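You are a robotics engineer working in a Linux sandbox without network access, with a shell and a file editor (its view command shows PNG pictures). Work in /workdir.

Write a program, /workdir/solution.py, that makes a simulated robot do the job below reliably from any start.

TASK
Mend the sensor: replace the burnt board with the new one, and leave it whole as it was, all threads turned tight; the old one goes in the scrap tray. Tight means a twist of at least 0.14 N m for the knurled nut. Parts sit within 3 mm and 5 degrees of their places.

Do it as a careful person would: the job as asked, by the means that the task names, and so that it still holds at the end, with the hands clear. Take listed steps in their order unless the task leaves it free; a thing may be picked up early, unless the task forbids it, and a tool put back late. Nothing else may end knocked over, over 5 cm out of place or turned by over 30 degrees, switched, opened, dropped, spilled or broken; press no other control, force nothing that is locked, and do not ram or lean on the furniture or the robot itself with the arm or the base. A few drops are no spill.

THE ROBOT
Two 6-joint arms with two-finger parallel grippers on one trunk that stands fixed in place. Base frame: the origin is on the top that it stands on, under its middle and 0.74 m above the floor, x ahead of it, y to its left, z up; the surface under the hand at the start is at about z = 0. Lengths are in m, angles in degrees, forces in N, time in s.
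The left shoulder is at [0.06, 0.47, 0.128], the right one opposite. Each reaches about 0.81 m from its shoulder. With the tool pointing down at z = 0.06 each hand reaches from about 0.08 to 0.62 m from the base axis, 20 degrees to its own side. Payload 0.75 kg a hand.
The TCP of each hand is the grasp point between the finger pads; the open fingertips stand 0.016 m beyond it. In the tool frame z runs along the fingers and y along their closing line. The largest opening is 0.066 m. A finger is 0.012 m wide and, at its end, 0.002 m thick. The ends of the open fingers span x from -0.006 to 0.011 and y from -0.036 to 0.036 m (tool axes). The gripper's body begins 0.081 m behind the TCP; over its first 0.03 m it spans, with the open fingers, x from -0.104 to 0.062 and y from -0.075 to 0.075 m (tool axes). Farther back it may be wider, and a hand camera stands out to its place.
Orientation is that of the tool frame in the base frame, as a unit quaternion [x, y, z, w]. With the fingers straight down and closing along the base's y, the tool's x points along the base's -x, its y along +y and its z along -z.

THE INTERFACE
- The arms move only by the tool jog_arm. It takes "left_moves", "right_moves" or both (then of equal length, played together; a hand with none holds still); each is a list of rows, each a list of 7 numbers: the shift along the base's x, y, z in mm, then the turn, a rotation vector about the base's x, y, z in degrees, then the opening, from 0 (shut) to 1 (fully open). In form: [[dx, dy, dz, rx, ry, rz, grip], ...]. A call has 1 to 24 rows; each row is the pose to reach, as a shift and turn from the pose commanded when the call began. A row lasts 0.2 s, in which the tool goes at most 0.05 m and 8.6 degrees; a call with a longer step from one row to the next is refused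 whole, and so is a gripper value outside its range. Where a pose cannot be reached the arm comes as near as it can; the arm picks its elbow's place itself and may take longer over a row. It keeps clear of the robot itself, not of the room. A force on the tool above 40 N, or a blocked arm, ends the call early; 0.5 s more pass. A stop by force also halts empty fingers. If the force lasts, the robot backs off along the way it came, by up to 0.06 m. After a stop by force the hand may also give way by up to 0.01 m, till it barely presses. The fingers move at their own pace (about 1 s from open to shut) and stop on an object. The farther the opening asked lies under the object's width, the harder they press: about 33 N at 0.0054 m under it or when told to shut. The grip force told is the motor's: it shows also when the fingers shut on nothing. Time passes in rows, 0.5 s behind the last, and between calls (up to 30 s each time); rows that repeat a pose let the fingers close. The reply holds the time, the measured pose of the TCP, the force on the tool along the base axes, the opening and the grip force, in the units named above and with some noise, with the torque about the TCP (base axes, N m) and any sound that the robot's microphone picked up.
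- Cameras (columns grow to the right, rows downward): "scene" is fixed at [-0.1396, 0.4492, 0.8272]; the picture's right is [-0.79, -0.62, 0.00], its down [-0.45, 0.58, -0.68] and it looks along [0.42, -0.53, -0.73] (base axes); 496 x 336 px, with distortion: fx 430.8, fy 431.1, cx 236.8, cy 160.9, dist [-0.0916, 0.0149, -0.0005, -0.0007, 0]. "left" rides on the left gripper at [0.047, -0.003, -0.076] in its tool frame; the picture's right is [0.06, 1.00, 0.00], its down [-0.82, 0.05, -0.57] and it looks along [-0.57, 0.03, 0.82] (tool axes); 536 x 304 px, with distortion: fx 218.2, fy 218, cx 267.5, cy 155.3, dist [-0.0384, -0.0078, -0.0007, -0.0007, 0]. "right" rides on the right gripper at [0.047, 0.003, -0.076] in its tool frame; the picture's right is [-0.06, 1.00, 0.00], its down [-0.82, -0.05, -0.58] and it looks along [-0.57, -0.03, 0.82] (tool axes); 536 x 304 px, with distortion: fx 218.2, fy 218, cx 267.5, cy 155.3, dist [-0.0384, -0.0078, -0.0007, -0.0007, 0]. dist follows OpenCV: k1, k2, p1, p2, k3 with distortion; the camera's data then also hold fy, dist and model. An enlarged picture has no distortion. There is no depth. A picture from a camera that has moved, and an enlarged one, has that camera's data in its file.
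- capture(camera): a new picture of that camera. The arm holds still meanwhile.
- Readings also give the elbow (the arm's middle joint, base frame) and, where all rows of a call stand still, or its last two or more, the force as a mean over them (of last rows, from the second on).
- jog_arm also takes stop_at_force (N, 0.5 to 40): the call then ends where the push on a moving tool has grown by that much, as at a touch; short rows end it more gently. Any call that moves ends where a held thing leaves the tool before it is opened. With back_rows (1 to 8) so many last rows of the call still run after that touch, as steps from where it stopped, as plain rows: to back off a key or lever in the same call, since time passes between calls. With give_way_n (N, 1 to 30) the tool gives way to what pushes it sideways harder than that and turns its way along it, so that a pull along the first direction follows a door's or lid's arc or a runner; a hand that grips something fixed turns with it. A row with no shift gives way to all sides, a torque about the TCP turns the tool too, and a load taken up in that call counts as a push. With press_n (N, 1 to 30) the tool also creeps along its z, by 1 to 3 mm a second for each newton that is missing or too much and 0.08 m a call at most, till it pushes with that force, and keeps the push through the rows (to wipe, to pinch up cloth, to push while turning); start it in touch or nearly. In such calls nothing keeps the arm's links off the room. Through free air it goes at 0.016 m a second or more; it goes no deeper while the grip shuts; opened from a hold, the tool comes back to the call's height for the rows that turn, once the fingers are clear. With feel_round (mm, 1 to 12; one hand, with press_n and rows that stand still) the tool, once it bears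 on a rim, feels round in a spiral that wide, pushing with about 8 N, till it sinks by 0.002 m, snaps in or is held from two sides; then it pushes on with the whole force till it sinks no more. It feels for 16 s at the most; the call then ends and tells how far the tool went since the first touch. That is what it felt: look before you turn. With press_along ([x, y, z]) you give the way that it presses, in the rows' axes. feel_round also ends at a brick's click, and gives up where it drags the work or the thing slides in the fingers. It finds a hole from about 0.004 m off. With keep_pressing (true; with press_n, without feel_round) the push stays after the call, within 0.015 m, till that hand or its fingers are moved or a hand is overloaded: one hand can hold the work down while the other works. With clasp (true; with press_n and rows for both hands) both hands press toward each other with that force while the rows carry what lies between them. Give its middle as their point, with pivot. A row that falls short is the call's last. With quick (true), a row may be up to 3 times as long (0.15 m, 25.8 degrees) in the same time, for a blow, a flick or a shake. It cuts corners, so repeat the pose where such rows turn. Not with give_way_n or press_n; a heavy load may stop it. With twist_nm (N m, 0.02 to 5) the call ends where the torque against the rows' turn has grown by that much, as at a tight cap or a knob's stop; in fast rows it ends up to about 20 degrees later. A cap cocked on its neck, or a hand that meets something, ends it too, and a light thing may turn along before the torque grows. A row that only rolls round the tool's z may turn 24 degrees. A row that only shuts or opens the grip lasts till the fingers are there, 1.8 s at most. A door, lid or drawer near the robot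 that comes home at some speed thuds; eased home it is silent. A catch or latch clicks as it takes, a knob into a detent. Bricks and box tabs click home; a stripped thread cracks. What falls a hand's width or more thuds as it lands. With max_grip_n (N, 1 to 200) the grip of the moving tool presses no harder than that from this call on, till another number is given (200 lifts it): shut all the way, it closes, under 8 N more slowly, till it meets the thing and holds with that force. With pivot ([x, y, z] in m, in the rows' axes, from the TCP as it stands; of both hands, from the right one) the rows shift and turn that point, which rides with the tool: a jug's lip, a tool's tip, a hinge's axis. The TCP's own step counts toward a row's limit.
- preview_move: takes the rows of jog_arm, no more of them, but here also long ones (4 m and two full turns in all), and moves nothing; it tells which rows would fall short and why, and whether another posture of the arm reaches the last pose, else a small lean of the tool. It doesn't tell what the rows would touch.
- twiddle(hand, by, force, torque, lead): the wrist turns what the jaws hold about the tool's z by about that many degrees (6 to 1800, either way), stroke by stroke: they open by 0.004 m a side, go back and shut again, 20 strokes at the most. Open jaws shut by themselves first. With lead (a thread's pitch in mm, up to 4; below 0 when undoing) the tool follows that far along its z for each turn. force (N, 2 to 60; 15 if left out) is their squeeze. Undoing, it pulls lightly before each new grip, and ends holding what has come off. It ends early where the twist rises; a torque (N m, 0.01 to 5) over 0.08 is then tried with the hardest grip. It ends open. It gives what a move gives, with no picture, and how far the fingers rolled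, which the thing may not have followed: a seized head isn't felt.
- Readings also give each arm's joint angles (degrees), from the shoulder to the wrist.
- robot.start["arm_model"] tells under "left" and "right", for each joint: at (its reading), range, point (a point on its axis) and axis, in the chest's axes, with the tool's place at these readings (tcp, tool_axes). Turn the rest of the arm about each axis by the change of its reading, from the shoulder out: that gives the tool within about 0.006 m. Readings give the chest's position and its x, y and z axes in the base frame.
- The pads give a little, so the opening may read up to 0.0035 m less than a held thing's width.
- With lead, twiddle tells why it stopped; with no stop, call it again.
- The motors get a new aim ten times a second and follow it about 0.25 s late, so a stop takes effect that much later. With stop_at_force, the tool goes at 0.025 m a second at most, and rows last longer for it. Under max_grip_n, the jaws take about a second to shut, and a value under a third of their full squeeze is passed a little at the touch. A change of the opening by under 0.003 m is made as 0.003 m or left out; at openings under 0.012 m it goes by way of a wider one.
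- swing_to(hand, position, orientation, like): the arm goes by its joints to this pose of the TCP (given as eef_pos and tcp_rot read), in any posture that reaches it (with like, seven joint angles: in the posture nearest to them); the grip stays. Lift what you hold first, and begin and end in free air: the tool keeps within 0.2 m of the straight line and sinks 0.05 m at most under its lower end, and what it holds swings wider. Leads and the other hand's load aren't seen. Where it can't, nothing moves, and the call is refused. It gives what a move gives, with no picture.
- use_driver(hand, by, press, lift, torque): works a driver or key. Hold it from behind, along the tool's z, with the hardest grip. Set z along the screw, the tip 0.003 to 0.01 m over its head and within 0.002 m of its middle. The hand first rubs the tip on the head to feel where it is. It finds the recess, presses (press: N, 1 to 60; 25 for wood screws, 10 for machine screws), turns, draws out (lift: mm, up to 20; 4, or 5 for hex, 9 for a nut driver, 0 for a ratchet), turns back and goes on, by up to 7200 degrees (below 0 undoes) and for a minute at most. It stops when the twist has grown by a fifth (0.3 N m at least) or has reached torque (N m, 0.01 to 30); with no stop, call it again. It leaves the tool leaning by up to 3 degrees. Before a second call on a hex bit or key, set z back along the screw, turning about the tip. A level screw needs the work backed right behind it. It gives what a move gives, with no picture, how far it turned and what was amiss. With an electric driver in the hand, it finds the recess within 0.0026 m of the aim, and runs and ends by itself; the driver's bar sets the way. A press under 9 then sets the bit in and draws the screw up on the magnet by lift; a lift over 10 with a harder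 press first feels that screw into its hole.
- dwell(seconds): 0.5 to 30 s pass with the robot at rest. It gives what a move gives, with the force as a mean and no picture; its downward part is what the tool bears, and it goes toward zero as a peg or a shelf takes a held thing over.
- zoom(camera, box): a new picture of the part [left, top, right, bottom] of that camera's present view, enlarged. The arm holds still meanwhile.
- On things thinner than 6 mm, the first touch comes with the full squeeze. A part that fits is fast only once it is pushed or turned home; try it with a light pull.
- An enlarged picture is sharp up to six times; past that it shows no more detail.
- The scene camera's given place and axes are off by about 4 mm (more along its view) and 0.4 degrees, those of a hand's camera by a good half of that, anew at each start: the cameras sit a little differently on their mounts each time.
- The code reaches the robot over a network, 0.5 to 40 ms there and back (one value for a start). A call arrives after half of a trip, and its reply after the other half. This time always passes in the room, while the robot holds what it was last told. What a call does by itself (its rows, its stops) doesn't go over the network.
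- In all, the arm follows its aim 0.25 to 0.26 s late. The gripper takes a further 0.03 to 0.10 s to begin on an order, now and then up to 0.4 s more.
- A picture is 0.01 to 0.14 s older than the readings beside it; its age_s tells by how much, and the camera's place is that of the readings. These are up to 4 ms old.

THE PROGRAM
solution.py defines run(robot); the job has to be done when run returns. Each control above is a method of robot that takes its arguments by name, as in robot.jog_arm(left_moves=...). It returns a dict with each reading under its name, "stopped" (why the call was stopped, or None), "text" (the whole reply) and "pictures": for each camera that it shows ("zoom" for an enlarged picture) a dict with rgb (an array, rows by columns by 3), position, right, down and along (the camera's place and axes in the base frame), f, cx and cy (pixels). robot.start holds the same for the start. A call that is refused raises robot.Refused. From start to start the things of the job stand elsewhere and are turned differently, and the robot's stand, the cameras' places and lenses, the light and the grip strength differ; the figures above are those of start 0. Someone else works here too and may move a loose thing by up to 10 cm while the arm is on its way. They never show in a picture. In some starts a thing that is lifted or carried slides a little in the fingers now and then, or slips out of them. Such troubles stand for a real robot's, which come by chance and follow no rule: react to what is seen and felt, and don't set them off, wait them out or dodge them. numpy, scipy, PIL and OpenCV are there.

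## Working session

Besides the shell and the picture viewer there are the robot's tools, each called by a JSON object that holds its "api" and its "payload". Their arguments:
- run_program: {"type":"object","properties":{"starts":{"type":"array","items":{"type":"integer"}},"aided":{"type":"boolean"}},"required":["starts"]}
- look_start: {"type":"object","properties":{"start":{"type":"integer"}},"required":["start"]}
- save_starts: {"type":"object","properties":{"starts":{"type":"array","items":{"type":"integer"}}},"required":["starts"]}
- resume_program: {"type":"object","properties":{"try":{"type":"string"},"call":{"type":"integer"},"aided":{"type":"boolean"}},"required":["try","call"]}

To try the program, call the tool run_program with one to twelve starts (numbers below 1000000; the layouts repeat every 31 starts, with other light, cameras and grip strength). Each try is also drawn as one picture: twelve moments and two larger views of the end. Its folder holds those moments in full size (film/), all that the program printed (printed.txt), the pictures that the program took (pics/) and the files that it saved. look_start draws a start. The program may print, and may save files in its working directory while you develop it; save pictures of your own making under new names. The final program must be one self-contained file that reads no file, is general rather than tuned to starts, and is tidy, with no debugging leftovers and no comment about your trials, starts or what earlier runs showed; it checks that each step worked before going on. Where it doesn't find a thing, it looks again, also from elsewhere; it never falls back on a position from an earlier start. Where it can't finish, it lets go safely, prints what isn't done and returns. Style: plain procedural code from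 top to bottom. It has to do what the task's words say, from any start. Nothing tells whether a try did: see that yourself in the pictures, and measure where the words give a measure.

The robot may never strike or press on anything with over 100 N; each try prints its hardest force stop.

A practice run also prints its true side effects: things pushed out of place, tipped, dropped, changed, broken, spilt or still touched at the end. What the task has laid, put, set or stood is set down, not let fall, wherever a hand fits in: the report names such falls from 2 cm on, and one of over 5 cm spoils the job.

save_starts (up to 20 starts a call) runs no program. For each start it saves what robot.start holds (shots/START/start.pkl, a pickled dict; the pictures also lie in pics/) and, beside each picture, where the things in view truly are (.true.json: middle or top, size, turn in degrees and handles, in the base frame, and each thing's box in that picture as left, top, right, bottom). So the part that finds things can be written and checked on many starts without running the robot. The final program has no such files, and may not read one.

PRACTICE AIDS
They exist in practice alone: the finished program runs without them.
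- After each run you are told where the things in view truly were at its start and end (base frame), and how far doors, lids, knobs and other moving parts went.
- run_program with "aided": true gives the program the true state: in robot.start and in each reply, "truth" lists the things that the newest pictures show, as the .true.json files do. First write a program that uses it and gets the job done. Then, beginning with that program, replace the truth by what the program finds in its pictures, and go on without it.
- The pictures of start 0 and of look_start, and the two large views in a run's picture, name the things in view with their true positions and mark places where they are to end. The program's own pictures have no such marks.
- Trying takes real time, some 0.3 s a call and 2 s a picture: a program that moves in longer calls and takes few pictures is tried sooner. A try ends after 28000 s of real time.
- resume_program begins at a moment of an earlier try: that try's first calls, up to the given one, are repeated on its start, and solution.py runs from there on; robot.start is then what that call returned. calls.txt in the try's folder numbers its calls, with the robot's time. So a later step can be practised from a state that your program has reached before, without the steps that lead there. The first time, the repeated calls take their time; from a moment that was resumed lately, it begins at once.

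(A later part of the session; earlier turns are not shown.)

```bash
cd /workdir && grep -n "PRINT" runs/042_start957/log.txt; grep -n "STEP" runs/042_start957/log.txt; cat src/40_parts.py
```

```text
336:[511 594] PRINT Trying again: the new board does not go onto the studs
741:[1045 1169] PRINT The sensor is mended, both nuts are tight and the burnt board is in the scrap tray.
1:[0 0] STEP 0 get_bearings sensor
27:[51 69] STEP 1 advance near nut table
101:[176 221] STEP 2 advance far nut table
169:[283 354] STEP 3 advance bezel table
186:[307 377] STEP 4 advance gel carrier table
203:[329 400] STEP 5 advance window table
229:[366 444] STEP 6 advance lamp frame table
245:[392 470] STEP 7 advance burnt board scrap tray
266:[421 507] STEP 8 advance new board sensor
378:[559 641] STEP 9 advance lamp frame sensor
407:[597 678] STEP 10 advance window sensor
437:[633 710] STEP 11 advance gel carrier sensor
469:[672 751] STEP 12 advance bezel sensor
507:[711 786] STEP 13 fasten near nut
612:[860 962] STEP 14 fasten far nut
716:[1008 1138] STEP 15 fasten near nut
# ---------------------------------------------------------------- the things of the job

STUD_X, STUD_TOP, BASE_TOP, NUT_SEAT, NUT_LOOSE, TRAY_FLOOR = 38.0, 82.0, 20.0, 67.0, 73.0, 4.0
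HOLES = [(3.55, 3.55, 3.55, STUD_X), (3.55, 3.55, 3.55, -STUD_X)]


def kind(shape, colour, patches, **more):
    """colour: hue, its tolerance, and the ranges of saturation and brightness against the table, at the patches.
    A glossy thing has a second such colour, its glare."""
    x, y, z = patches
    return dict(shape=shape, colour=colour, half=(shape[0]["a"], shape[0]["b"]), top=shape[0]["high"],
                patches=np.array([(i * u, j * y, z) for u in x for i in (1, -1) for j in (1, -1)], float), **more)


def plate(half, corner, thick, seat, depth, colour, opening=(), extra=(), **more):
    """A part of the stack; depth is how far above its underside the fingertips take it."""
    return kind([prism(48, half, corner, 0, thick, holes=HOLES + list(opening)), *extra], colour,
                ((29, 42), 16, thick), seat=seat, x=0, depth=depth, **more)


def nut(tipped, middle, **more):
    """The nut with its top tipped toward x by this angle, and the middle of its knurled body at this height."""
    lay, bore = pose((0, 0, middle), (0, tipped, 0)) @ flat(0, 0, -7.5), [(3.2, 3.2, 3.2, 0)]
    shape = [prism(9.9, 9.9, 9.9, 2, 13, holes=bore, lay=lay)]
    if tipped:
        shape.append(prism(6.5, 6.5, 6.5, 0, 2, holes=bore, lay=lay))
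    return kind(shape, (175, 180, 0, 0.3, -1.4, 1), ((4.5,), 4.5, 13), seat=NUT_LOOSE, depth=3, crisp=0.75,
                tipped=tipped, middle=middle) | more


NUT = nut(0, 7.5)
NUT_FORMS = [NUT, nut(180, 5.5, crisp=0.69), nut(90, 9.9, turns=range(0, 360, 45))]
KINDS = {
    "base": kind([prism(62, 42, 2, 4.5, BASE_TOP, fillet=2)], (175, 50, 0.05, 0.35, -1.5, -0.1), ((25, 55), 35, BASE_TOP)),
    "burnt board": plate(25, 1, 9, 20, 2.5, (315, 35, 0.15, 0.7, -1.5, 0.3), glare=(260, 55, 0.05, 0.2, -0.8, 0.35)),
    "new board": plate(25, 1, 9, 20, 2.5, (233, 25, 0.22, 0.9, -1.5, 0.4)),
    "lamp frame": plate(22, 1, 14, 29, 5, (180, 180, 0, 0.2, -0.35, 1), [(22, 15, 0, 0)]),
    "window": plate(25, 1, 8, 43, 2, (188, 45, 0.07, 0.36, -0.5, 0.8), crisp=0.7),
    "gel carrier": plate(22, 1, 8, 51, 2.5, (0, 25, 0.3, 1.5, -1.2, 0.6), extra=[prism(20, 13.5, 3, 8, 19, fillet=2, rims=())]),
    "bezel": plate(25, 4, 8, 59, 2, (185, 20, 0.4, 1.5, -1.8, 0.6), [(22, 15.2, 0, 0)]),
    "near nut": dict(NUT, x=STUD_X),
    "far nut": dict(NUT, x=-STUD_X),
    "scrap tray": kind([prism(75, 50, 8, 0, 25, holes=[(72, 47, 5, 0)], rims=(1,))], (30, 18, 0.35, 1.2, -1.6, 0.4),
                       ((25, 60), 36, 12)),
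}
COVER = ["lamp frame", "window", "gel carrier", "bezel"]
NUTS = ["near nut", "far nut"]
PARTS = ["burnt board", "new board"] + COVER + NUTS
FALLEN = {name: NUT_FORMS if name in NUTS else [KINDS[name]] for name in PARTS}
FALLEN["window"] = [dict(KINDS["window"], shape=[prism(48, 25, 1, 0, 8, fillet=0.2)])]  # only its outline shows


def sensor_kind(on):
    """The base with these parts and nuts on it, each at its height."""
    shape, face = list(KINDS["base"]["shape"]), KINDS["base"]
    stack = sorted((name for name in on if name not in NUTS), key=on.get)
    for name in stack:
        face = KINDS[name]
        blocks = lifted(face["shape"], face["seat"])
        if name != stack[-1]:
            blocks = [prism(s["a"], s["b"], s["r"], s["low"], s["high"], fillet=s["fillet"], rims=()) for s in blocks]
        shape += blocks
    for name in NUTS:
        x = KINDS[name]["x"]
        if name in on:
            shape += lifted(NUT["shape"], on[name], x)
        else:
            shape.append(prism(2.9, 2.9, 2.9, BASE_TOP, STUD_TOP - 1, x, rims=(1,)))
    seat = face.get("seat", 0)
    return dict(face, shape=shape, patches=face["patches"] + (0, 0, seat), top=face["top"] + seat, crisp=1,
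                box=(62, 42, STUD_TOP))


def box_of(thing):
    return thing.get("box", (*thing["half"], thing["top"]))


def corners(T, thing, margin):
    a, b, top = box_of(thing)
    a, b = max(a + margin, 38), max(b + margin, 38)
    return apply(T, [(i * a, j * b, z) for i in (1, -1) for j in (1, -1) for z in (0, top)])


# ---------------------------------------------------------------- finding them in a picture

GRID = np.stack([*np.meshgrid(np.arange(0, 500, 5.0), np.arange(-480, 485, 5.0)), np.zeros((193, 100))], -1)
ASKEW = [(0, 0, 0), (12, 25, 0), (12, -25, 0), (25, 42, 0), (25, -42, 0), (10, 0, 12), (10, 0, -12), (28, 0, 32),
         (28, 0, -32), (65, 0, 20), (65, 0, -20), (18, 0, 0), (42, 0, 0), (66, 0, 0)]  # height, lean sideways and lengthways


def table_in(picture):
    """Where the cells of GRID lie in the picture, and which of them it shows."""
    seen = apply(inv(picture["pose"]), GRID)
    pixels = project(picture, seen)
    return pixels, inside(picture, pixels, 2) & (seen[..., 2] > 0) & (norm(seen, axis=-1) < 600) & ~behind_hand(picture, seen)


def overview(job, arm):
    """A whole picture; the table's colour in it becomes the measure for all other colours."""
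    picture = take(arm)
    pixels, shown = table_in(picture)
    shown &= (GRID[..., 0] > 60) & (GRID[..., 0] < 400)
    if (shown & job["bare"]).sum() > 300:
        shown &= job["bare"]
    if shown.sum() > 300:
        picture["table"] = arm["table"] = np.median(sample(picture["rgb"], pixels)[shown], 0)
    return picture


def colours(picture):
    """Hue, saturation and brightness of each pixel, against the table's colour."""
    if "colours" not in picture:
        change = np.log((cv2.blur(picture["rgb"], (3, 3)) + 8.0) / (picture["table"] + 8.0))
        u, v = change @ (1, 0, -1) / np.sqrt(2), change @ (1, -2, 1) / np.sqrt(6)
        picture["colours"] = np.dstack([np.degrees(np.arctan2(v, u)), np.hypot(u, v), change.mean(2)]).astype(np.float32)
    return picture["colours"]


def likeness(picture, poses, thing):
    """For each pose (camera frame), the share of the thing's patches that have its colour."""
    h, s, b = colours(picture).transpose(2, 0, 1)
    fits = np.zeros(h.shape, bool)
    for hue, tolerance, pale, rich, dark, bright in (thing[key] for key in ("colour", "glare") if key in thing):
        fits |= (abs(wrap(h - hue)) <= tolerance) & (s >= pale) & (s <= rich) & (b >= dark) & (b <= bright)
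    pixels = project(picture, thing["patches"] @ poses[:, :3, :3].transpose(0, 2, 1) + poses[:, None, :3, 3])
    u, v = np.round(pixels).astype(int).clip(0, (fits.shape[1] - 1, fits.shape[0] - 1)).transpose(2, 0, 1)
    return np.where(inside(picture, pixels), fits[v, u], 0.3).mean(1)


def fit(picture, guess, thing, spread):
    """Fits the thing's edges near the guess. Knurled and clear rims are never crisp; the score allows for that."""
    turn = {0: 0.05, 90: 15, 180: 0.05}.get(thing.get("tipped"), spread[5])
    found = match(picture, guess, thing["shape"], (*spread[:5], turn))
    return dict(found, score=found["score"] / thing.get("crisp", 1), form=thing)


def best_fit(picture, guesses, forms, spread):
    return max((fit(picture, guess @ flat(0, 0, 0, turn), form, spread)
                for guess in guesses for form in forms for turn in form.get("turns", [0])), key=lambda found: found["score"])


def stood(found, point=None):
    """The pose that was found, made level about this point of the thing."""
    point = pose(found["middle"] if point is None else point)
    return levelled(found["pose"] @ point) @ inv(point)


def candidates(picture, thing, fell_at=None, possible=lambda P: True):
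    """Where in a whole picture the thing may be: (score, pose), the best first.
    It is taken to stand on the table or, if it fell, to lie near that place in one of the ways of ASKEW."""
    a, b = thing["half"]
    rim, normals = outline(a, b, a if a == b else 0, a / 4)
    points, tangents = np.c_[rim, np.full(len(rim), thing["top"])], np.c_[-normals[:, 1], normals[:, 0], 0 * rim[:, 0]]
    seen = apply(inv(picture["pose"]), GRID + (0, 0, thing["top"]))
    shown = inside(picture, project(picture, seen)) & (seen[..., 2] > 0) & (norm(seen, axis=-1) < 560)
    ways, spread, count, least = ASKEW[:1], (4, 4, 5, 2.5, 2.5, 5), 4, 0.45
    if fell_at is not None:
        shown &= norm(GRID[..., :2] - fell_at[:2, 3], axis=-1) < 170
        ways, spread, count, least = ASKEW, (4, 4, 8, 6, 6, 5), 10, 0.8
        if a == b:
            ways, spread, count, least = [way for way in ASKEW if not any(way[1:])], (4, 4, 8, 1, 1, 5), 6, 0.7
    trials = []
    for height, *lean in ways:
        for yaw in range(0, 1 if a == b else 180, 10):
            places = np.tile(flat(0, 0, height, yaw) @ pose(turn=(*lean, 0)), (shown.sum(), 1, 1))
            places[:, :2, 3] = GRID[shown][:, :2]
            poses = inv(picture["pose"]) @ places
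            alike = likeness(picture, poses, thing)
            keep = np.flatnonzero(alike > least)
            scores = support(picture, poses[keep], points, tangents, 4) * alike[keep]
            trials += [(scores[k], places[keep[k]]) for k in np.argsort(-scores)[:40] if scores[k] > 0.25]
    tried, results = [], []
    for score, place in sorted(trials, key=lambda trial: -trial[0]):
        if len(tried) < count and all(norm(place[:3, 2:] @ (120, 1) - other) > b for other in tried) and possible(place):
            tried.append(place[:3, 2:] @ (120, 1))
            found = fit(picture, place, thing, spread)
            alike = min(1, likeness(picture, found["seen"][None], thing)[0] / (least + 0.15))
            whole = len(edges(dict(picture, width=200), found["seen"], thing["shape"])[0]) + 1
            merit = found["score"] * alike * np.sqrt(found["points"] / whole) * (0.6 + 0.4 * score)
            results.append((merit, levelled(found["pose"], 0) if fell_at is None else found["pose"]))
    return sorted(((merit, P) for merit, P in results if merit > 0.3 and possible(P)), key=lambda result: -result[0])


def chart(job, picture):
    """Enters the bare table that a whole picture shows into the map, and what it sees there from straight above."""
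    pixels, shown = table_in(picture)
    image = cv2.GaussianBlur(np.log(picture["rgb"].astype(np.float32) + 8), (0, 0), 1.2)
    uneven = cv2.morphologyEx(image, cv2.MORPH_GRADIENT, np.ones((3, 3))).max(2)
    _, saturation, brightness = sample(colours(picture), pixels).transpose(2, 0, 1)
    bare = shown & (saturation < 0.07) & (brightness > -0.7) & (sample(uneven, pixels) < 0.07)
    steep = norm(GRID[..., :2] - picture["pose"][:2, 3], axis=-1) < 0.9 * picture["pose"][2, 3]
    tips = project(picture, apply(inv(picture["mount"]), (10, 0, TIP)))
    job["bare"] = np.where(shown & steep & (pixels[..., 1] < tips[1] - 8), bare, job["bare"] | bare)
```

```bash
cd /workdir && sed -n 266,378p runs/042_start957/log.txt | cut -c1-220
```

```text
[421 507] STEP 8 advance new board sensor
[423 516]   go z132 (-3.7 1.6 -13.0 1.5 0.7 0.2) F(-3.5 10.1 -2.6) Tz0.00 w65.8 
[424 516]    rec 0.75 n438 (-1.5 8.1 -0.9 0.1 -0.5 -0.8) tilt 0.5
[426 517]    rec 0.80 n437 (1.0 0.1 -1.8 0.2 0.1 0.2) tilt 0.2
[426 517]  located left sensor (219.2 -11.0 -2.7 68.0) [(221, -10, 0, -111.0, 0)] {} 0
[428 521]   go z110 (1.1 0.4 6.7 -0.3 -0.6 -0.5) F(5.2 -3.2 1.1) Tz0.02 w65.8 
[429 521]    rec 0.39 n324 (18.7 -36.0 1.9 -0.2 0.8 4.6) tilt 0.8
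[431 523]    cand [('0.79', '(311.0 306.5)'), ('0.31', '(398.9 480.1)')]
[433 526]    rec 0.91 n265 (0.4 -0.1 -2.0 0.1 0.0 -0.1) tilt 0.1
[435 528]    rec 0.92 n262 (0.0 0.3 -0.1 0.1 -0.1 -0.0) tilt 0.2
[435 528]  located left new board (310.8 306.9 -2.1 93.4) [(314, 306, 0, -86.0, 0)]  0
[435 528]   down (310.9 304.9 16.4) open 66
[436 529]   settle True (-1.1 0.2 2.6 0.1 0.1 0.2)
[437 530]   go z0 (0.5 -0.3 0.8 -0.2 -0.2 -0.5) F(-0.1 -2.0 3.3) Tz-0.01 w65.8 
[437 530]   settle True (0.5 -0.3 0.8 -0.2 -0.2 -0.5)
[439 532]   shut new board (311.8 304.4 17.3) F(0.3 0.6 -0.1) Tz-0.02 w49.3 
[440 534]   go z16 (1.1 -0.1 0.6 -0.0 -0.4 -0.0) F(0.8 0.0 -5.2) Tz0.05 w49.3 
[442 535]    rec 0.94 n183 (-0.2 0.0 1.2 0.4 -0.2 -0.8) tilt 0.2
[442 535]   grasp True (2.5 0.0 -18.2 0.7 -0.6 0.1) [(316, 305, 104, -87.0, 0)] [(221, -10, 0, -111.0, 0)]
[443 537]   go z112 (0.1 -2.4 -10.2 0.6 0.3 -0.1) F(-6.4 12.8 -3.5) Tz-0.01 w49.3 
[444 537]    rec 0.77 n232 (0.2 -0.1 2.4 0.1 0.2 0.1) tilt 0.2
[444 537]  glanced sensor
[447 540]    rec 0.88 n187 (0.0 0.0 -0.0 0.2 0.0 -0.0) tilt 0.3
[447 540]   grasp True (2.5 0.1 -18.2 0.9 -0.5 0.1) [(222, -10, 96, -111.0, 1)] [(221, -10, 0, -111.0, 0)]
[453 544]   settle True (0.4 -0.4 -0.4 0.0 -0.5 0.1)
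[453 544]   from (218.7 -13.8 101.1)
[455 548]   swing 90.6 (218.7 -15.3 99.8) F(-2.8 7.4 15.8) Tz0.04 w49.3 
[456 548]    rec 0.88 n187 (-0.0 0.0 0.0 -0.1 -0.0 -0.0) tilt 0.7
[456 548]   grasp True (2.5 0.1 -18.2 0.8 -0.6 0.1) [(221, -14, 82, -112.0, 1)] [(221, -10, 0, -111.0, 0)]
[457 549]   go z92 (0.1 0.7 -2.3 0.4 0.2 0.1) F(0.6 -0.1 -5.9) Tz0.01 w49.3 
[459 550]    rec 0.89 n187 (-0.0 -0.0 -0.0 -0.0 -0.0 0.0) tilt 0.6
[459 550]   grasp True (2.5 0.1 -18.2 0.8 -0.6 0.1) [(219, -11, 90, -112.0, 0)] [(221, -10, 0, -111.0, 0)]
[462 552]   settle True (0.4 0.1 0.2 -0.1 -0.1 0.3)
[462 552]   from (218.7 -13.2 101.8)
[464 555]   swing 90.5 (218.0 -14.4 99.8) F(-4.0 10.0 17.4) Tz0.01 w49.3 
[465 555]    rec 0.88 n185 (0.1 0.0 0.0 -0.0 -0.7 0.0) tilt 0.2
[465 555]   grasp True (2.6 0.1 -18.2 0.8 -1.3 0.1) [(221, -13, 82, -111.0, 1)] [(221, -10, 0, -111.0, 0)]
[466 556]   go z92 (0.6 -1.1 -2.1 -0.2 -0.1 0.0) F(-0.5 -1.6 -5.6) Tz0.04 w49.3 
[468 557]    rec 0.84 n185 (-0.0 0.0 -0.0 -0.0 -0.0 -0.0) tilt 0.5
[468 557]   grasp True (2.6 0.1 -18.2 0.8 -1.3 0.1) [(221, -12, 92, -111.0, 1)] [(221, -10, 0, -111.0, 0)]
[477 564]   settle True (0.2 -0.1 0.6 -0.2 -0.0 -0.0)
[477 564]   from (219.0 -12.2 102.2)
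[479 567]   swing 90.5 (219.5 -15.0 99.8) F(-2.9 8.8 16.0) Tz0.01 w49.3 
[480 567]    rec 0.87 n183 (0.1 0.2 0.5 -0.1 -1.6 0.2) tilt 1.0
[480 567]   grasp True (2.6 0.2 -17.7 0.7 -2.9 0.3) [(222, -14, 82, -111.0, 1)] [(221, -10, 0, -111.0, 0)]
[481 568]   go z92 (-0.2 0.7 -3.1 0.3 0.2 0.0) F(0.1 -0.4 -5.9) Tz-0.02 w49.3 
[483 569]    rec 0.88 n182 (0.1 -0.2 -0.5 -0.2 0.7 -0.3) tilt 0.5
[483 569]   grasp True (2.7 0.0 -18.1 0.5 -2.2 0.1) [(219, -13, 91, -111.0, 1)] [(221, -10, 0, -111.0, 0)]
[485 571]   settle True (-0.1 0.5 0.4 -0.3 0.1 -0.1)
[485 571]   from (217.8 -13.6 102.0)
[487 574]   swing 90.5 (218.2 -14.1 99.7) F(-3.9 12.4 15.1) Tz0.01 w49.3 
[488 574]    rec 0.89 n184 (0.0 0.0 0.0 0.3 -0.7 -0.0) tilt 0.4
[488 574]   grasp True (2.8 0.1 -18.1 0.7 -2.9 0.1) [(220, -13, 82, -112.0, 0)] [(221, -11, 0, -111.0, 0)]
[489 575]   go z92 (0.7 -1.2 1.2 -0.0 -0.1 -0.1) F(0.4 -0.1 -6.0) Tz-0.03 w49.3 
[491 576]    rec 0.85 n183 (0.0 -0.0 -0.0 -0.3 0.0 0.0) tilt 0.5
[491 576]   grasp True (2.8 0.0 -18.1 0.4 -2.9 0.1) [(221, -13, 96, -111.0, 1)] [(221, -11, 0, -111.0, 0)]
[497 581]   settle True (0.2 -0.5 1.2 -0.3 -0.1 -0.0)
[497 581]   from (217.5 -13.0 102.7)
[499 584]   swing 90.6 (217.1 -13.7 99.7) F(-0.5 3.2 13.4) Tz0.01 w49.3 
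[500 584]    rec 0.91 n183 (0.1 0.0 0.0 0.2 -0.5 -0.0) tilt 0.1
[500 584]   grasp True (2.9 0.0 -18.1 0.6 -3.5 0.1) [(219, -13, 82, -112.0, 0)] [(221, -11, 0, -111.0, 0)]
[501 585]   go z92 (0.0 -1.3 1.7 -0.3 -0.1 -0.1) F(1.0 -1.0 -5.6) Tz0.02 w49.3 
[503 586]    rec 0.87 n183 (-0.0 -0.0 -0.0 -0.3 0.0 0.0) tilt 0.4
[503 586]   grasp True (2.8 0.0 -18.1 0.3 -3.4 0.1) [(223, -13, 95, -112.0, 0)] [(221, -11, 0, -111.0, 0)]
[507 590]   settle True (-0.3 -0.3 0.1 -0.3 -0.3 -0.1)
[507 590]   from (219.4 -13.5 101.6)
[509 592]   swing 90.6 (219.3 -13.7 99.8) F(-1.5 5.2 19.8) Tz0.02 w49.3 
[510 592]    rec 0.89 n182 (0.1 0.0 0.0 0.3 -0.6 -0.0) tilt 0.4
[510 592]   grasp True (2.9 0.0 -18.1 0.6 -4.1 0.1) [(222, -13, 82, -112.0, 1)] [(221, -11, 0, -111.0, 0)]
[511 594]   go z92 (-0.2 0.8 -2.3 0.3 0.1 -0.0) F(0.6 -1.7 -6.0) Tz-0.03 w49.3 
[511 594] PRINT Trying again: the new board does not go onto the studs
[513 596]   go z105 (-0.2 -0.1 -2.7 0.2 0.1 -0.1) F(0.2 -1.2 -6.1) Tz0.00 w49.3 
[513 596]  spot new board (220.0 150.0 116.6)
[516 599]    rec 0.90 n181 (-0.0 -0.0 0.0 0.2 0.0 -0.0) tilt 0.3
[516 599]   grasp True (2.9 0.0 -18.0 0.8 -4.0 0.1) [(221, 152, 41, -62.0, 0)] [(221, -11, 0, -111.0, 0)]
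[518 602]   go z1 (0.3 0.5 1.1 0.1 0.0 -0.2) F(0.2 0.9 5.2) Tz0.02 w49.3 
[524 609]    rec 0.76 n437 (-0.2 -0.1 -0.8 0.3 0.1 -0.2) tilt 0.3
[524 609]    rec 0.50 n667 (-0.2 -0.1 -0.8 0.3 0.1 -0.2) tilt 0.3
[526 610]    rec 0.76 n438 (0.8 0.6 -1.1 0.2 0.1 0.3) tilt 0.3
[526 610]    rec 0.49 n670 (-0.5 0.6 -1.4 0.2 0.0 0.3) tilt 0.2
[527 610]    rec 0.77 n438 (0.3 0.3 1.3 0.3 0.1 0.0) tilt 0.3
[527 610]    rec 0.51 n668 (0.3 0.3 1.3 0.3 0.1 0.0) tilt 0.3
[527 610]  located left sensor (219.7 -10.4 -1.9 68.1) [(221, -11, 0, -111.0, 0)] {} 0
[530 614]    rec 0.91 n267 (1.2 -0.6 -1.3 0.1 0.2 0.4) tilt 0.2
[532 615]    rec 0.91 n261 (-1.7 0.7 -1.1 0.1 0.1 -0.2) tilt 0.1
[532 615]  located left new board (220.4 150.1 -2.4 116.5) [(223, 150, 0, -63.0, 0)]  0
[532 615]   down (221.3 148.3 16.1) open 66
[535 618]   settle True (0.6 -1.1 2.4 -0.3 -0.0 0.2)
[536 619]   go z0 (0.5 -0.7 0.6 -0.3 -0.1 -0.2) F(0.9 -1.1 2.1) Tz0.03 w66.1 
[536 619]   settle True (0.5 -0.7 0.6 -0.3 -0.1 -0.2)
[538 621]   shut new board (222.3 147.9 16.8) F(0.6 -2.6 2.5) Tz-0.02 w49.3 
[539 623]   go z16 (0.1 -0.4 -0.5 0.1 0.1 -0.2) F(-0.4 0.0 -5.4) Tz-0.01 w49.3 
[541 624]    rec 0.89 n184 (-0.2 0.0 2.0 0.5 0.1 -0.4) tilt 0.2
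[541 624]   grasp True (2.7 0.0 -17.1 0.6 -0.3 -0.0) [(225, 148, 104, -63.0, 0)] [(221, -11, 0, -111.0, 0)]
[542 626]   go z113 (-1.0 -2.4 -5.7 0.7 0.1 0.2) F(-7.1 13.7 -4.4) Tz0.02 w49.3 
[543 626]    rec 0.74 n235 (0.0 -0.7 2.0 0.0 0.2 -0.0) tilt 0.2
[543 626]  glanced sensor
[546 628]    rec 0.86 n193 (-0.1 -0.0 -0.0 -0.2 -0.0 0.0) tilt 0.5
[546 628]   grasp True (2.5 -0.0 -17.2 0.3 -0.3 0.0) [(221, -10, 97, -111.0, 1)] [(221, -11, 0, -111.0, 0)]
[548 630]   settle True (0.5 -0.1 0.9 -0.5 -0.3 0.0)
[548 630]   from (219.3 -12.9 102.2)
[549 632]   swing 90.3 (218.5 -11.4 90.9) F(-0.2 4.5 0.6) Tz0.00 w49.3 
[550 632]    rec 0.82 n191 (0.0 -0.0 -0.0 0.3 -0.0 0.0) tilt 0.4
[550 632]   grasp True (2.6 -0.0 -17.2 0.6 -0.3 0.0) [(221, -10, 74, -111.0, 0)] [(221, -11, 0, -111.0, 0)]
[551 636]   go z14 (0.2 1.4 6.8 0.0 -0.1 0.1) F(-1.6 3.7 10.0) Tz-0.04 w49.3 
[556 640]    rec 0.73 n438 (0.7 0.7 0.1 0.3 -0.3 0.0) tilt 0.4
[556 640]    rec 0.69 n670 (0.5 1.1 -0.8 0.5 0.3 0.1) tilt 0.6
[558 641]    rec 0.76 n438 (-0.3 0.2 -1.8 0.4 0.0 -0.1) tilt 0.4
[558 641]    rec 0.76 n668 (-0.3 0.3 -2.0 0.4 0.1 -0.2) tilt 0.4
[559 641]    rec 0.77 n438 (0.3 0.3 1.1 0.3 -0.0 0.0) tilt 0.3
[559 641]    rec 0.76 n668 (0.2 0.4 0.8 0.3 0.3 -0.0) tilt 0.5
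[559 641]  located left sensor (219.6 -10.3 -1.8 68.0) [(221, -11, 0, -111.0, 0)] {} 1
[559 641] STEP 9 advance lamp frame sensor
```

```bash
cd /workdir && cat src/30_vision.py; cat mk.sh
```

```text
# ---------------------------------------------------------------- pictures

def given_camera(picture):
    return frame([picture["right"], picture["down"], picture["along"]], picture["position"])


def project(picture, points):
    """Pixels of points given in the camera's frame."""
    depth = np.maximum(points[..., 2], 1e-3)
    x, y = np.clip(points[..., 0] / depth, -1.6, 1.6), np.clip(points[..., 1] / depth, -1.2, 1.2)
    if picture.get("dist") is not None:
        k1, k2, p1, p2, k3 = picture["dist"]
        r = np.minimum(x * x + y * y, 2.8)
        s = 1 + r * (k1 + r * (k2 + r * k3))
        x, y = x * s + 2 * p1 * x * y + p2 * (r + 2 * x * x), y * s + p1 * (r + 2 * y * y) + 2 * p2 * x * y
    return np.stack([picture["cx"] + picture["f"] * x, picture["cy"] + picture.get("fy", picture["f"]) * y], -1)


def inside(picture, pixels, margin=0):
    rows, columns = picture["rgb"].shape[:2]
    u, v = pixels[..., 0], pixels[..., 1]
    return (u >= margin) & (u <= columns - 1 - margin) & (v >= margin) & (v <= rows - 1 - margin)


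def sample(image, pixels):
    pixels = pixels.astype(np.float32)
    return cv2.remap(image, pixels[..., 0], pixels[..., 1], cv2.INTER_LINEAR, borderMode=cv2.BORDER_REPLICATE)


def take(arm, points=None):
    """A picture by the hand's camera, enlarged about these points of the room if there are any."""
    robot, side = arm["robot"], arm["side"]
    if points is None:
        picture = dict(robot.capture(camera=side)["pictures"][side])
    else:
        whole = arm["lens"]
        rows, columns = whole["rgb"].shape[:2]
        pixels = project(whole, apply(inv(camera(arm)), points))
        low, high = pixels.min(0) - 8, pixels.max(0) + 8
        half = np.clip(max((high - low) / (columns, rows)), 1 / 6, 1) * np.array([columns, rows]) / 2
        middle = np.clip((low + high) / 2, half, (columns, rows) - half)
        box = [int(round(value)) for value in (*(middle - half), *(middle + half))]
        picture = dict(robot.zoom(camera=side, box=box)["pictures"]["zoom"])
    picture.update(pose=camera(arm), q=arm["q"], mount=arm["mount"], width=arm["width"], held=arm["held"],
                   table=arm["table"])
    return picture


def behind_hand(picture, points):
    """Which points (camera frame) are hidden by the fingers or by what they hold."""
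    if "mount" not in picture:
        return np.zeros(points.shape[:-1], bool)
    eye, points = picture["mount"][:3, 3], apply(picture["mount"], points)
    hidden = np.zeros(points.shape[:-1], bool)
    for back in np.r_[0:12:1.5, 12:62:3]:
        share = (TIP - back - eye[2]) / np.maximum(points[..., 2] - eye[2], 1e-3)
        x, y = (eye[k] + share * (points[..., k] - eye[k]) for k in (0, 1))
        out = abs(y) - picture["width"] / 2
        hidden |= ((share < 1) & (x < 9.8 + 0.21 * back) & (x > -2.8 - 0.13 * back) & (out > -0.7)
                   & (out < (2.5 + 0.47 * back if back < 32 else 80)))
    return hidden


def outline(a, b, r, step):
    """Points and outward normals round a rounded rectangle."""
    points, normals = [], []
    for k, corner in enumerate(((1, 1), (-1, 1), (-1, -1), (1, -1))):
        out = np.round([np.cos(k * np.pi / 2), np.sin(k * np.pi / 2)])
        across, along = (a, b - r) if k % 2 == 0 else (b, a - r)
        count = int(2 * along / step)
        for i in range(count):
            points.append(out * across + np.array([-out[1], out[0]]) * along * ((2 * i + 1) / count - 1))
            normals.append(out)
        count = int(round(r * np.pi / 2 / step))
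        for i in range(count):
            angle = (k + (i + 0.5) / count) * np.pi / 2
            normals.append(np.array([np.cos(angle), np.sin(angle)]))
            points.append(np.multiply(corner, (a - r, b - r)) + r * normals[-1])
    return np.array(points), np.array(normals)


def prism(a, b, r, low, high, x=0.0, holes=(), fillet=0.0, rims=(1, 0), lay=np.eye(4)):
    """A rounded block with holes (a, b, r, x), upright in the frame lay; rims names its top (1) and bottom (0)."""
    loops = [(a - fillet, b - fillet, max(r - fillet, 0), 0, 1)] + [(*hole, -1) for hole in holes]
    points, normals, tops = [np.zeros((0, 3))], [np.zeros((0, 3))], [np.zeros(0, bool)]
    for la, lb, lr, lx, sign in loops:
        p, n = outline(la, lb, lr, min(1.6, la / 3.5))
        for top in rims:
            points.append(np.c_[p + (x + lx, 0), np.full(len(p), high - fillet if top else low + fillet)])
            normals.append(np.c_[sign * n, np.zeros(len(p))])
            tops.append(np.full(len(p), bool(top)))
    return dict(a=a, b=b, r=r, low=low, high=high, x=x, holes=holes, fillet=fillet, lay=lay,
                upright=a == b == r and len(rims) > 0,
                points=np.vstack(points), normals=np.vstack(normals), tops=np.concatenate(tops))


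def lifted(shape, dz, dx=0.0):
    return [dict(s, low=s["low"] + dz, high=s["high"] + dz, x=s["x"] + dx, points=s["points"] + (dx, 0, dz))
            for s in shape]


def behind(shape, points, eye):
    """Which points are hidden from the eye by the shape."""
    hidden, ray = np.zeros(len(points), bool), eye - points
    ray = np.where(abs(ray) < 1e-6, 1e-6, ray)
    for s in shape:
        skin = 0.1 + 0.4 * s["fillet"]
        box = np.array([(s["x"] - s["a"], -s["b"], s["low"] + skin), (s["x"] + s["a"], s["b"], s["high"] - skin)])
        walls = (box[:, None] - points) / ray
        enter, leave = walls.min(0).max(1).clip(0, 1), walls.max(0).min(1).clip(0, 1)
        share = enter[:, None] + (leave - enter)[:, None] * np.linspace(0, 1, 6)
        x, y = points[:, :1] + share * ray[:, :1] - s["x"], points[:, 1:2] + share * ray[:, 1:2]
        within = box_distance(x, y, s["a"], s["b"], s["r"]) < -skin
        for a, b, r, hx in s["holes"]:
            within &= box_distance(x - hx, y, a, b, r) > skin
        hidden |= within.any(1) & (leave > enter)
    return hidden


def edges(picture, T, shape):
    """Points and tangents of the edges that the picture shows of a shape at T (camera frame)."""
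    lay = shape[0]["lay"]
    eye = inv(T @ lay)[:3, 3]
    points, tangents = [], []
    for s in shape:
        p, n = s["points"], s["normals"]
        along = np.cross((0, 0, 1.0), n)
        facing = ((eye - p) * n).sum(1) > 0
        if s["fillet"]:
            out = np.cross(along, eye - p)
            p = p + s["fillet"] * out / norm(out, axis=1)[:, None] * np.sign((out * n).sum(1))[:, None]
        face_on = np.where(s["tops"], eye[2] > s["high"], eye[2] < s["low"])
        keep = facing != face_on if s["fillet"] else facing | face_on
        points.append(p[keep])
        tangents.append(along[keep])
        away = eye[:2] - (s["x"], 0)
        if s["upright"] and norm(away) > 3 * s["r"]:
            z = np.arange(s["low"] + 1, s["high"] - 0.5, 1.6)
            for angle in np.arctan2(away[1], away[0]) + np.array([1, -1]) * np.arccos(s["r"] / norm(away)):
                points.append(np.c_[np.tile((s["x"] + s["r"] * np.cos(angle), s["r"] * np.sin(angle)), (len(z), 1)), z])
                tangents.append(np.tile((0, 0, 1.0), (len(z), 1)))
    points, tangents = np.vstack(points), np.vstack(tangents)
    seen = apply(T @ lay, points)
    keep = inside(picture, project(picture, seen), 3) & ~behind(shape, points, eye) & ~behind_hand(picture, seen)
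    held = picture.get("held")
    if held and not picture.get("of_held"):
        to_held = inv(held["grasp"]) @ picture["mount"]
        keep &= ~behind(held["form"]["shape"], apply(to_held, seen), to_held[:3, 3])
    return apply(lay, points[keep]), tangents[keep] @ lay[:3, :3].T


def edge_maps(rgb, blur):
    """For twelve directions, how surely an edge of that direction runs through or near each pixel."""
    image = cv2.GaussianBlur(100 * np.log(rgb.astype(np.float32) + 25), (0, 0), 1.0)
    gx, gy = cv2.Sobel(image, cv2.CV_32F, 1, 0) / 8, cv2.Sobel(image, cv2.CV_32F, 0, 1) / 8
    xx, xy, yy = (gx * gx).sum(2), (gx * gy).sum(2), (gy * gy).sum(2)
    grain = max(0.4, float(np.sqrt(np.median(xx + yy))))
    disc = cv2.getStructuringElement(cv2.MORPH_ELLIPSE, (2 * int(blur / 2) + 1,) * 2)
    maps = []
    for angle in np.arange(12) * np.pi / 12:
        c, s = float(np.cos(angle)), float(np.sin(angle))
        power = np.maximum(c * c * xx + 2 * c * s * xy + s * s * yy, 0)
        sure = (power / (xx + yy + 1e-6)) ** 6 * np.clip((np.sqrt(power) / grain - 1.5) / 4, 0, 1)
        maps.append(cv2.GaussianBlur(cv2.dilate(sure, disc), (0, 0), blur / 2) if blur > 1 else sure)
    return np.array(maps)


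def support(picture, poses, points, tangents, blur=1):
    """For each pose (camera frame), the share of the edge points that the picture bears out."""
    cache = picture.setdefault("maps", {})
    if blur not in cache:
        cache[blur] = edge_maps(picture["rgb"], blur)
    maps, turns = cache[blur], poses[:, :3, :3].transpose(0, 2, 1).astype(np.float32)
    seen = points.astype(np.float32) @ turns + poses[:, None, :3, 3].astype(np.float32)
    pixels = project(picture, seen)
    way = project(picture, seen + 0.5 * tangents.astype(np.float32) @ turns) - pixels
    direction = np.round(np.arctan2(-way[..., 0], way[..., 1]) * 12 / np.pi).astype(int) % 12
    u = np.round(pixels[..., 0]).astype(int).clip(0, maps.shape[2] - 1)
    v = np.round(pixels[..., 1]).astype(int).clip(0, maps.shape[1] - 1)
    return np.where(inside(picture, pixels), maps[direction, v, u], 0.15).mean(1)


def varied(T, changes, middle):
    """T with each of the changes (shift, turn) made in its own axes, about the point middle."""
    steps = np.tile(np.eye(4), (len(changes), 1, 1))
    steps[:, :3, :3] = Rotation.from_rotvec(changes[:, 3:], degrees=True).as_matrix()
    steps[:, :3, 3] = changes[:, :3] + middle - steps[:, :3, :3] @ middle
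    return T @ steps


def search(picture, T, edges_at, spread, middle, count=900):
    """The best of many poses round T, sought from coarse to fine."""
    random = np.random.default_rng(0)
    changes = random.normal(size=(count, 6)) * spread
    changes[0] = 0
    reach = picture["f"] * (max(spread[:3]) + 0.5 * max(spread[3:])) / norm(apply(T, middle))
    best = T
    for blur in [b for b in (10, 6, 4) if b < 0.9 * reach] + [2, 1]:
        points, tangents = edges_at(best)
        if len(points) < 12:
            break
        thin = slice(None, None, max(1, len(points) // 160))
        for _ in range(2):
            scores = support(picture, varied(T, changes, middle), points[thin], tangents[thin], blur)
            elite = changes[np.argsort(-scores)[:count // 30]]
            best = varied(T, elite[:1], middle)[0]
            scatter = 0.3 * np.cov(elite.T) + np.diag((0.03 * spread) ** 2)
            changes = elite[random.integers(len(elite), size=count)]
            changes = changes + random.multivariate_normal(np.zeros(6), scatter, count)
            changes[0] = elite[0]
    return best


def refine(picture, T, edges_at, expected, spread, middle):
    """Moves T till its edges lie on the picture's. Also returns the information that they give."""
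    image, steps = picture["rgb"].astype(np.float32), np.arange(-4.5, 4.6, 0.5)
    information = np.zeros((6, 6))
    for _ in range(2):
        points, tangents = edges_at(T)
        if len(points) < 12:
            break
        pixels = project(picture, apply(T, points))
        way = project(picture, apply(T, points + 0.1 * tangents)) - pixels
        way /= norm(way, axis=1)[:, None] + 1e-9
        across = np.c_[way[:, 1], -way[:, 0]]
        line = pixels[:, None] + steps[None, :, None] * across[:, None]
        profile = sum(sample(image, line + k * way[:, None]) for k in (-1.5, -0.5, 0.5, 1.5)) / 4
        slope = 2 * norm(ndimage.gaussian_filter1d(profile, 1.3, axis=1, order=1), axis=2)
        left, peak, right = slope[:, 2:-4], slope[:, 3:-3], slope[:, 4:-2]
        place = steps[3:-3] + 0.25 * np.clip((left - right) / np.minimum(left - 2 * peak + right, -1e-6), -1, 1)
        worth = (((peak >= left) & (peak > right)) * np.clip((peak - 2.5) / 12, 0, 1)
                 * np.sqrt(peak / (peak.max(1, keepdims=True) + 1e-6)))
        for width in (1.5, 1.1, 0.8, 0.6, 0.6):
            tried = varied(T, np.vstack([np.zeros(6), 0.01 * np.eye(6)]), middle)
            shifts = np.array([((project(picture, apply(U, points)) - pixels) * across).sum(1) for U in tried])
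            J, misses = (shifts[1:] - shifts[0]).T / 0.01, place - shifts[0][:, None]
            weights = worth / (1 + (misses / width) ** 2) ** 2
            pick = np.arange(len(points)), weights.argmax(1)
            information = J.T @ (J * weights[pick][:, None])
            pull = gap(pose(middle), inv(T) @ expected @ pose(middle)) / spread ** 2
            change = np.linalg.solve(information + np.diag(spread ** -2.0), J.T @ (weights[pick] * misses[pick]) + pull)
            T = varied(T, change[None], middle)[0]
    return T, information


def match(picture, guess, shape, spread, edges_at=None):
    """Fits a shape near its guessed pose in the room: its pose, and how well the picture bears it out."""
    edges_at = edges_at or (lambda T: edges(picture, T, shape))
    middle = np.array([0, 0, max(s["high"] for s in shape) * 0.8 if shape else 0])
    expected, spread = inv(picture["pose"]) @ guess, np.array(spread, float)
    T, information = refine(picture, search(picture, expected, edges_at, spread, middle), edges_at,
                            expected, spread, middle)
    points, tangents = edges_at(T)
    score = support(picture, T[None], points, tangents)[0] if len(points) >= 12 else 0.0
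    return dict(pose=picture["pose"] @ T, score=float(score), seen=T, information=information, middle=middle,
                points=len(points))


# ---------------------------------------------------------------- the arm's own errors

def finger_edges(width):
    """The outline of both fingertips as the hand's camera sees it, in the tool's frame."""
    points, tangents = [], []
    for sign in (1, -1):
        for begin, end in (((8.0, 0, TIP), (-1.0, 0, TIP)), ((-1.6, 0, TIP - 1), (-3.8, 0, TIP - 18)),
                           ((8.8, 1.7, TIP - 1.5), (12.2, 9.3, TIP - 18))):
            begin, end = (np.multiply(np.add(p, (0, width / 2, 0)), (1, sign, 1)) for p in (begin, end))
            points.append(np.linspace(begin, end, 20))
            tangents.append(np.tile((end - begin) / norm(end - begin), (20, 1)))
    return np.vstack(points), np.vstack(tangents)


def find_mount(arm):
    """Corrects the camera's place on the hand by where it sees the open fingertips."""
    tips = [(x, y, z) for x in (-10, 10) for y in (-45, 45) for z in (TIP, -5)]
    picture = take(arm, apply(tool(arm), tips))
    found = match(picture, tool(arm), [], (2.5, 2.5, 2.5, 0.1, 0.1, 0.1), lambda T: finger_edges(arm["width"]))
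    if found["score"] > 0.6:
        arm["mount"] = inv(found["seen"])
    return found["score"] > 0.6


def calibrate(arm, picture, found):
    """Adds a view of the thing, which stands level on the table, and fits the joints' offsets to all views."""
    doubt = inv(found["information"] + 1e-4 * np.eye(6)) + np.diag(np.array([0.25, 0.25, 0.4, 0.15, 0.15, 0.1]) ** 2)
    views = arm["views"]
    views.append(dict(q=picture["q"], seen=found["seen"] @ pose(found["middle"]), weight=np.linalg.cholesky(inv(doubt)).T))

    def places(x):
        mount = arm["mount"] @ pose(turn=x[6:9])
        return [forward(arm, view["q"] + x[:6])[0] @ mount @ view["seen"] for view in views]

    def misfit(x):
        terms = [x[:6] / 3.0, x[6:9] / 0.15,
                 (forward(arm, views[0]["q"] + x[:6])[0] - forward(arm, views[0]["q"])[0])[:3, 3] / 6.0]
        for view, place in zip(views, places(x)):
            terms.append(view["weight"] @ gap(np.eye(4), inv(place) @ flat(x[9], x[10], found["middle"][2], x[11])))
        return np.concatenate(terms)

    begin = np.r_[arm["offset"], np.zeros(3)]
    latest = places(begin)[-1]
    best = least_squares(misfit, np.r_[begin, latest[:2, 3], yaw_of(latest)], loss="soft_l1", f_scale=1.5, max_nfev=25,
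                         x_scale="jac", ftol=1e-4)
    arm["offset"] = best.x[:6]
    return forward(arm, picture["q"] + arm["offset"])[0] @ arm["mount"] @ found["seen"]


#!/bin/bash
# usage: mk.sh [RESUME] [ONLY]
cd /workdir; (cat src/*.py dev.py; echo "RESUME=${1:-None};ONLY=${2:-None}"; cat log.py) > solution.py; python3 -m py_compile solution.py && echo ok
```

```bash
cd /workdir && cat dev.py | head -150; for r in 036 037 040 042; do for d in runs/${r}_start*; do grep -B4 "pulled False" $d/log.txt | grep " go z" | head -2 | tr '\n' ' ' ; echo; done; done | grep go | cut -c1-200
```

```text
import pickle,time
np.set_printoptions(precision=2,suppress=True,linewidth=220)
class Rec:
    def __init__(s,r):
        s.r=r;s.start=r.start;s.Refused=r.Refused;s.n=0;s.t=0;s.f=open('rec.pkl','wb');s.truth=r.start.get('truth');s.dump('start',{},r.start)
    def dump(s,name,kw,rep):
        if isinstance(rep,dict):
            rep=dict(rep);rep['pictures']={k:dict(v,rgb=cv2.imencode('.png',v['rgb'])[1]) for k,v in rep.get('pictures',{}).items()}
        pickle.dump((name,kw,rep),s.f);s.f.flush()
    def __getattr__(s,name):
        def call(**kw):
            s.n+=1
            try: rep=getattr(s.r,name)(**kw)
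            except s.Refused as e:
                s.dump(name,kw,str(e));raise
            s.dump(name,kw,rep)
            if rep.get('truth'): s.truth=rep['truth']
            s.t=rep.get('time_s',s.t)
            return rep
        return call
def show(arm,tag='',goal=None):
    T=tool(arm);r=arm['reply'];h=arm['side']
    print('[%d]'%arm['robot'].n,tag,'t%.0f'%r['time_s'],T[:3,3].round(1) if goal is None else gap(goal,T).round(1),'sl',slack(arm).round(1),'F',arm['force'].round(),'Tz',r[h+'_torque'][2],'w%.1f'%arm['width'],r[h+'_gripper_force'],r['stopped'] or '')
def extra(arm):
    print('   ',[l for l in arm['reply']['text'].split('\n') if not l.startswith(('left','right','chest','time_s'))])
def truth(robot,*names):
    print('    true',*[(t['name'].split()[-1],[round(1000*c) for c in t['centre']],t['yaw'],t['tilt']) for t in robot.truth if t['name'] in names])
def keep(name,*things):
    pickle.dump([{k:v for k,v in t.items() if k!='robot'} if isinstance(t,dict) else t for t in things],open(name+'.pkl','wb'))
def restore(robot,path):
    things=pickle.load(open('/workdir/runs/'+path+'.pkl','rb'))
    for t in things:
        if isinstance(t,dict) and 'side' in t: t['robot']=robot
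    return things
[142 177]   go z86 (-0.3 -1.9 -6.3 -0.7 0.3 0.1) F(-0.8 -5.1 -12.9) Tz0.01 w17.3  [143 179]   go z89 (-1.0 -2.5 -7.9 -1.1 0.2 0.3) F(-1.4 -3.1 -12.9) Tz-0.01 w17.3  
[286 354]   go z85 (-1.6 3.4 -3.8 1.0 0.6 0.0) F(-6.3 12.1 -14.7) Tz0.03 w18.6  [287 356]   go z88 (-0.0 1.3 0.2 0.6 0.2 0.4) F(-8.1 14.6 -14.5) Tz0.03 w18.3  
[159 192]   go z85 (-1.4 -1.8 -5.5 -0.9 0.3 -0.0) F(-3.9 -8.2 -12.7) Tz-0.05 w17.5  [160 193]   go z88 (-1.4 -3.0 -6.9 -1.3 0.5 0.1) F(-0.3 -1.3 -11.8) Tz0.00 w17.5  
[146 180]   go z86 (-1.2 -2.8 -5.0 -1.0 0.4 0.0) F(-4.0 -10.6 -13.9) Tz0.01 w17.7  [147 181]   go z89 (-1.3 -3.1 -7.0 -1.1 0.4 0.1) F(-3.8 -8.6 -13.8) Tz-0.01 w17.5  
[228 301]   go z85 (-0.9 2.4 -5.5 1.0 0.3 -0.0) F(-1.1 5.7 -14.9) Tz-0.02 w17.5  [229 303]   go z88 (-0.6 3.1 -7.4 1.2 0.4 0.0) F(0.1 0.4 -13.6) Tz-0.03 w17.5  
[235 303]   go z85 (-0.8 2.3 -2.5 0.7 0.4 0.0) F(-2.0 4.7 -11.3) Tz0.04 w18.7  [237 304]   go z76 (-0.5 -1.4 2.0 -0.2 -0.1 -0.1) F(5.1 -9.8 -2.7) Tz-0.02 w18.7  
[162 192]   go z86 (-1.0 -2.8 -5.7 -0.9 0.3 -0.0) F(-2.1 -5.9 -13.8) Tz0.00 w17.6  [163 193]   go z89 (-1.6 -4.2 -4.5 -1.4 0.3 0.1) F(-0.7 -3.5 -11.0) Tz-0.03 w17.6  
[130 166]   go z84 (-0.7 -2.7 -5.7 -1.1 0.3 -0.0) F(-1.4 -2.0 -14.9) Tz-0.01 w17.5  [131 167]   go z87 (-1.4 -3.6 -7.3 -1.6 0.3 0.1) F(-0.6 -1.2 -15.6) Tz-0.03 w17.5  
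[160 193]   go z88 (-2.1 -2.6 -4.8 -1.0 0.1 0.0) F(-2.0 -10.9 -14.1) Tz-0.04 w17.5  [161 194]   go z91 (-2.6 -2.7 -2.9 -1.1 0.4 0.1) F(-4.7 -16.0 -14.6) Tz0.00 w17.5  
[150 186]   go z88 (-1.4 -2.5 -5.4 -0.9 0.2 0.1) F(-2.8 -10.2 -14.3) Tz0.00 w17.5  [151 188]   go z91 (-1.6 -3.4 -4.7 -1.3 0.3 0.2) F(-4.5 -15.7 -15.8) Tz-0.06 w17.5  
[146 181]   go z88 (-0.8 -2.3 -5.8 -0.9 0.2 -0.1) F(-1.8 -3.4 -11.6) Tz-0.02 w17.7  [147 182]   go z91 (-1.7 -4.0 -6.6 -1.6 0.4 0.1) F(-2.0 -6.3 -13.8) Tz-0.01 w17.3  
[131 171]   go z86 (-0.9 -2.2 -5.5 -0.9 0.2 -0.0) F(-2.6 -8.5 -14.4) Tz-0.01 w18.8  [132 172]   go z89 (-1.5 -3.5 -6.7 -1.4 0.4 0.1) F(-1.5 -4.3 -13.1) Tz-0.05 w18.8  
[126 168]   go z85 (-0.7 -1.8 -6.3 -0.6 0.2 -0.0) F(-0.5 -1.4 -11.7) Tz0.00 w18.6  [127 170]   go z88 (-0.4 -2.5 -9.0 -1.0 0.0 0.1) F(-0.3 1.0 -12.1) Tz0.00 w18.6  
[277 364]   go z86 (-0.0 2.9 -1.9 0.7 0.4 -0.1) F(-7.2 13.2 -15.0) Tz0.02 w17.8  [279 365]   go z77 (-4.1 -3.1 0.8 -0.1 -0.2 -0.7) F(4.2 -8.3 5.2) Tz-0.02 w17.5  
[136 174]   go z84 (-1.2 -2.4 -6.0 -1.0 0.2 0.2) F(-1.9 -5.7 -13.6) Tz0.05 w18.4  [137 176]   go z87 (-1.5 -2.6 -8.2 -1.1 0.3 -0.1) F(-2.5 -4.1 -13.9) Tz0.03 w18.4  
[137 176]   go z85 (-0.8 -1.8 -6.4 -0.8 0.4 -0.0) F(-1.1 -1.3 -15.0) Tz0.01 w18.2  [138 177]   go z88 (-1.6 -2.5 -7.8 -1.3 0.2 0.0) F(-1.0 0.5 -15.0) Tz-0.01 w17.6  
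[244 316]   go z87 (-0.2 1.0 -7.5 0.3 0.1 0.1) F(-4.1 9.1 -13.6) Tz0.00 w18.6  [245 318]   go z90 (-0.3 2.3 -4.2 0.6 0.4 0.1) F(-9.6 17.3 -13.8) Tz-0.04 w18.6  
[137 176]   go z87 (-1.2 -3.3 -4.6 -1.1 0.4 -0.0) F(-4.2 -10.0 -12.5) Tz0.00 w18.5  [138 178]   go z90 (-1.3 -3.3 -7.1 -1.1 0.5 -0.1) F(-2.3 -6.0 -11.8) Tz0.01 w18.5  
```

```bash
cd /workdir && for r in 036 037 040 042; do for d in runs/${r}_start*; do grep -B5 "pulled True" $d/log.txt | grep -E " go z(8|9[0-5])" | sed -E 's/.*go z[0-9]+ \(\S+ \S+ (\S+).*F\(\S+ \S+ (\S+)\).*/\2 \1/' ; done; done | sort -n | awk '{printf "%s/%s ", $1,$2}'; echo; grep -n "pull_off" -A6 log.py | head -30
```

```text
-13.6/-4.9 -13.0/-6.2 -7.0/-2.2 -6.7/-1.4 -6.6/-3.5 -6.4/-1.8 -6.4/-3.4 -6.4/-3.4 -6.4/-3.6 -6.4/-3.8 -6.3/-1.1 -6.3/-4.0 -6.1/-0.0 -6.1/-2.4 -6.1/-2.7 -6.1/-3.8 -6.0/-3.8 -5.9/-0.1 -5.9/-3.0 -5.8/-1.8 -5.8/-2.0 -5.8/-2.5 -5.8/-2.6 -5.8/-2.9 -5.8/-4.2 -5.7/-1.2 -5.7/-1.5 -5.7/-2.0 -5.7/-2.2 -5.7/-3.2 -5.7/-3.3 -5.7/0.2 -5.7/0.9 -5.6/-1.8 -5.6/-1.9 -5.6/-2.4 -5.6/-2.8 -5.6/1.0 -5.5/-2.2 -5.5/-2.3 -5.5/-2.5 -5.5/-3.4 -5.4/-0.8 -5.4/-0.8 -5.4/-1.4 -5.4/-2.1 -5.4/1.1 -5.3/-0.5 -5.3/-1.0 -5.3/-1.6 -5.3/-1.9 -5.3/0.0 -5.2/-0.7 -5.2/-0.7 -5.2/-0.9 -5.2/-1.0 -5.2/-1.8 -5.2/-2.2 -5.2/-2.2 -5.2/-2.5 -5.2/-2.6 -5.2/-2.7 -5.2/0.2 -5.2/0.3 -5.2/0.7 -5.1/-0.3 -5.1/0.1 -5.1/0.6 -5.0/-2.7 -5.0/-3.3 -5.0/0.5 -5.0/1.0 -4.9/-0.8 -4.9/-1.3 -4.9/-2.6 -4.9/0.3 -4.8/-1.5 -4.8/0.0 -4.8/0.4 -4.7/-0.5 -4.7/-1.9 -4.7/-2.2 -4.7/-3.6 -4.7/0.7 -4.7/0.9 -4.7/1.4 -4.6/-2.7 -4.6/-4.4 -4.5/-2.9 -4.4/-0.3 -4.3/-0.0 -4.3/-1.3 -4.3/-2.4 -4.3/2.2 -4.2/-0.3 -4.2/-2.7 -4.2/0.1 -4.2/0.5 -4.1/-3.2 -4.0/-0.1 -4.0/-0.7 -4.0/-2.6 -3.9/-0.9 -3.9/-1.3 -3.9/0.5 -3.3/6.1 -2.9/-2.9 -2.6/-0.6 
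24:wrapf('pull_off',lambda r,job,arm,name:log(' pulled',r))
25-def q_on(*a,**k): QUIET[0]=1
26-def q_off(r,*a,**k):
27-    QUIET[0]=0
28-    if r: log('   cand',[('%.2f'%s,f1(P[:2,3])) for s,P in r])
29-wrapf('candidates',q_off,q_on)
30-wrapf('locate',lambda r,job,arm,name,**k:log(' located',arm['side'],name,f1([*r[:3,3],yaw_of(r)]),tru(name),{n:round(z,1) for n,z in job['on'].items() if 'nut' in n} if name=='sensor' else '',len(job['on'])))
```

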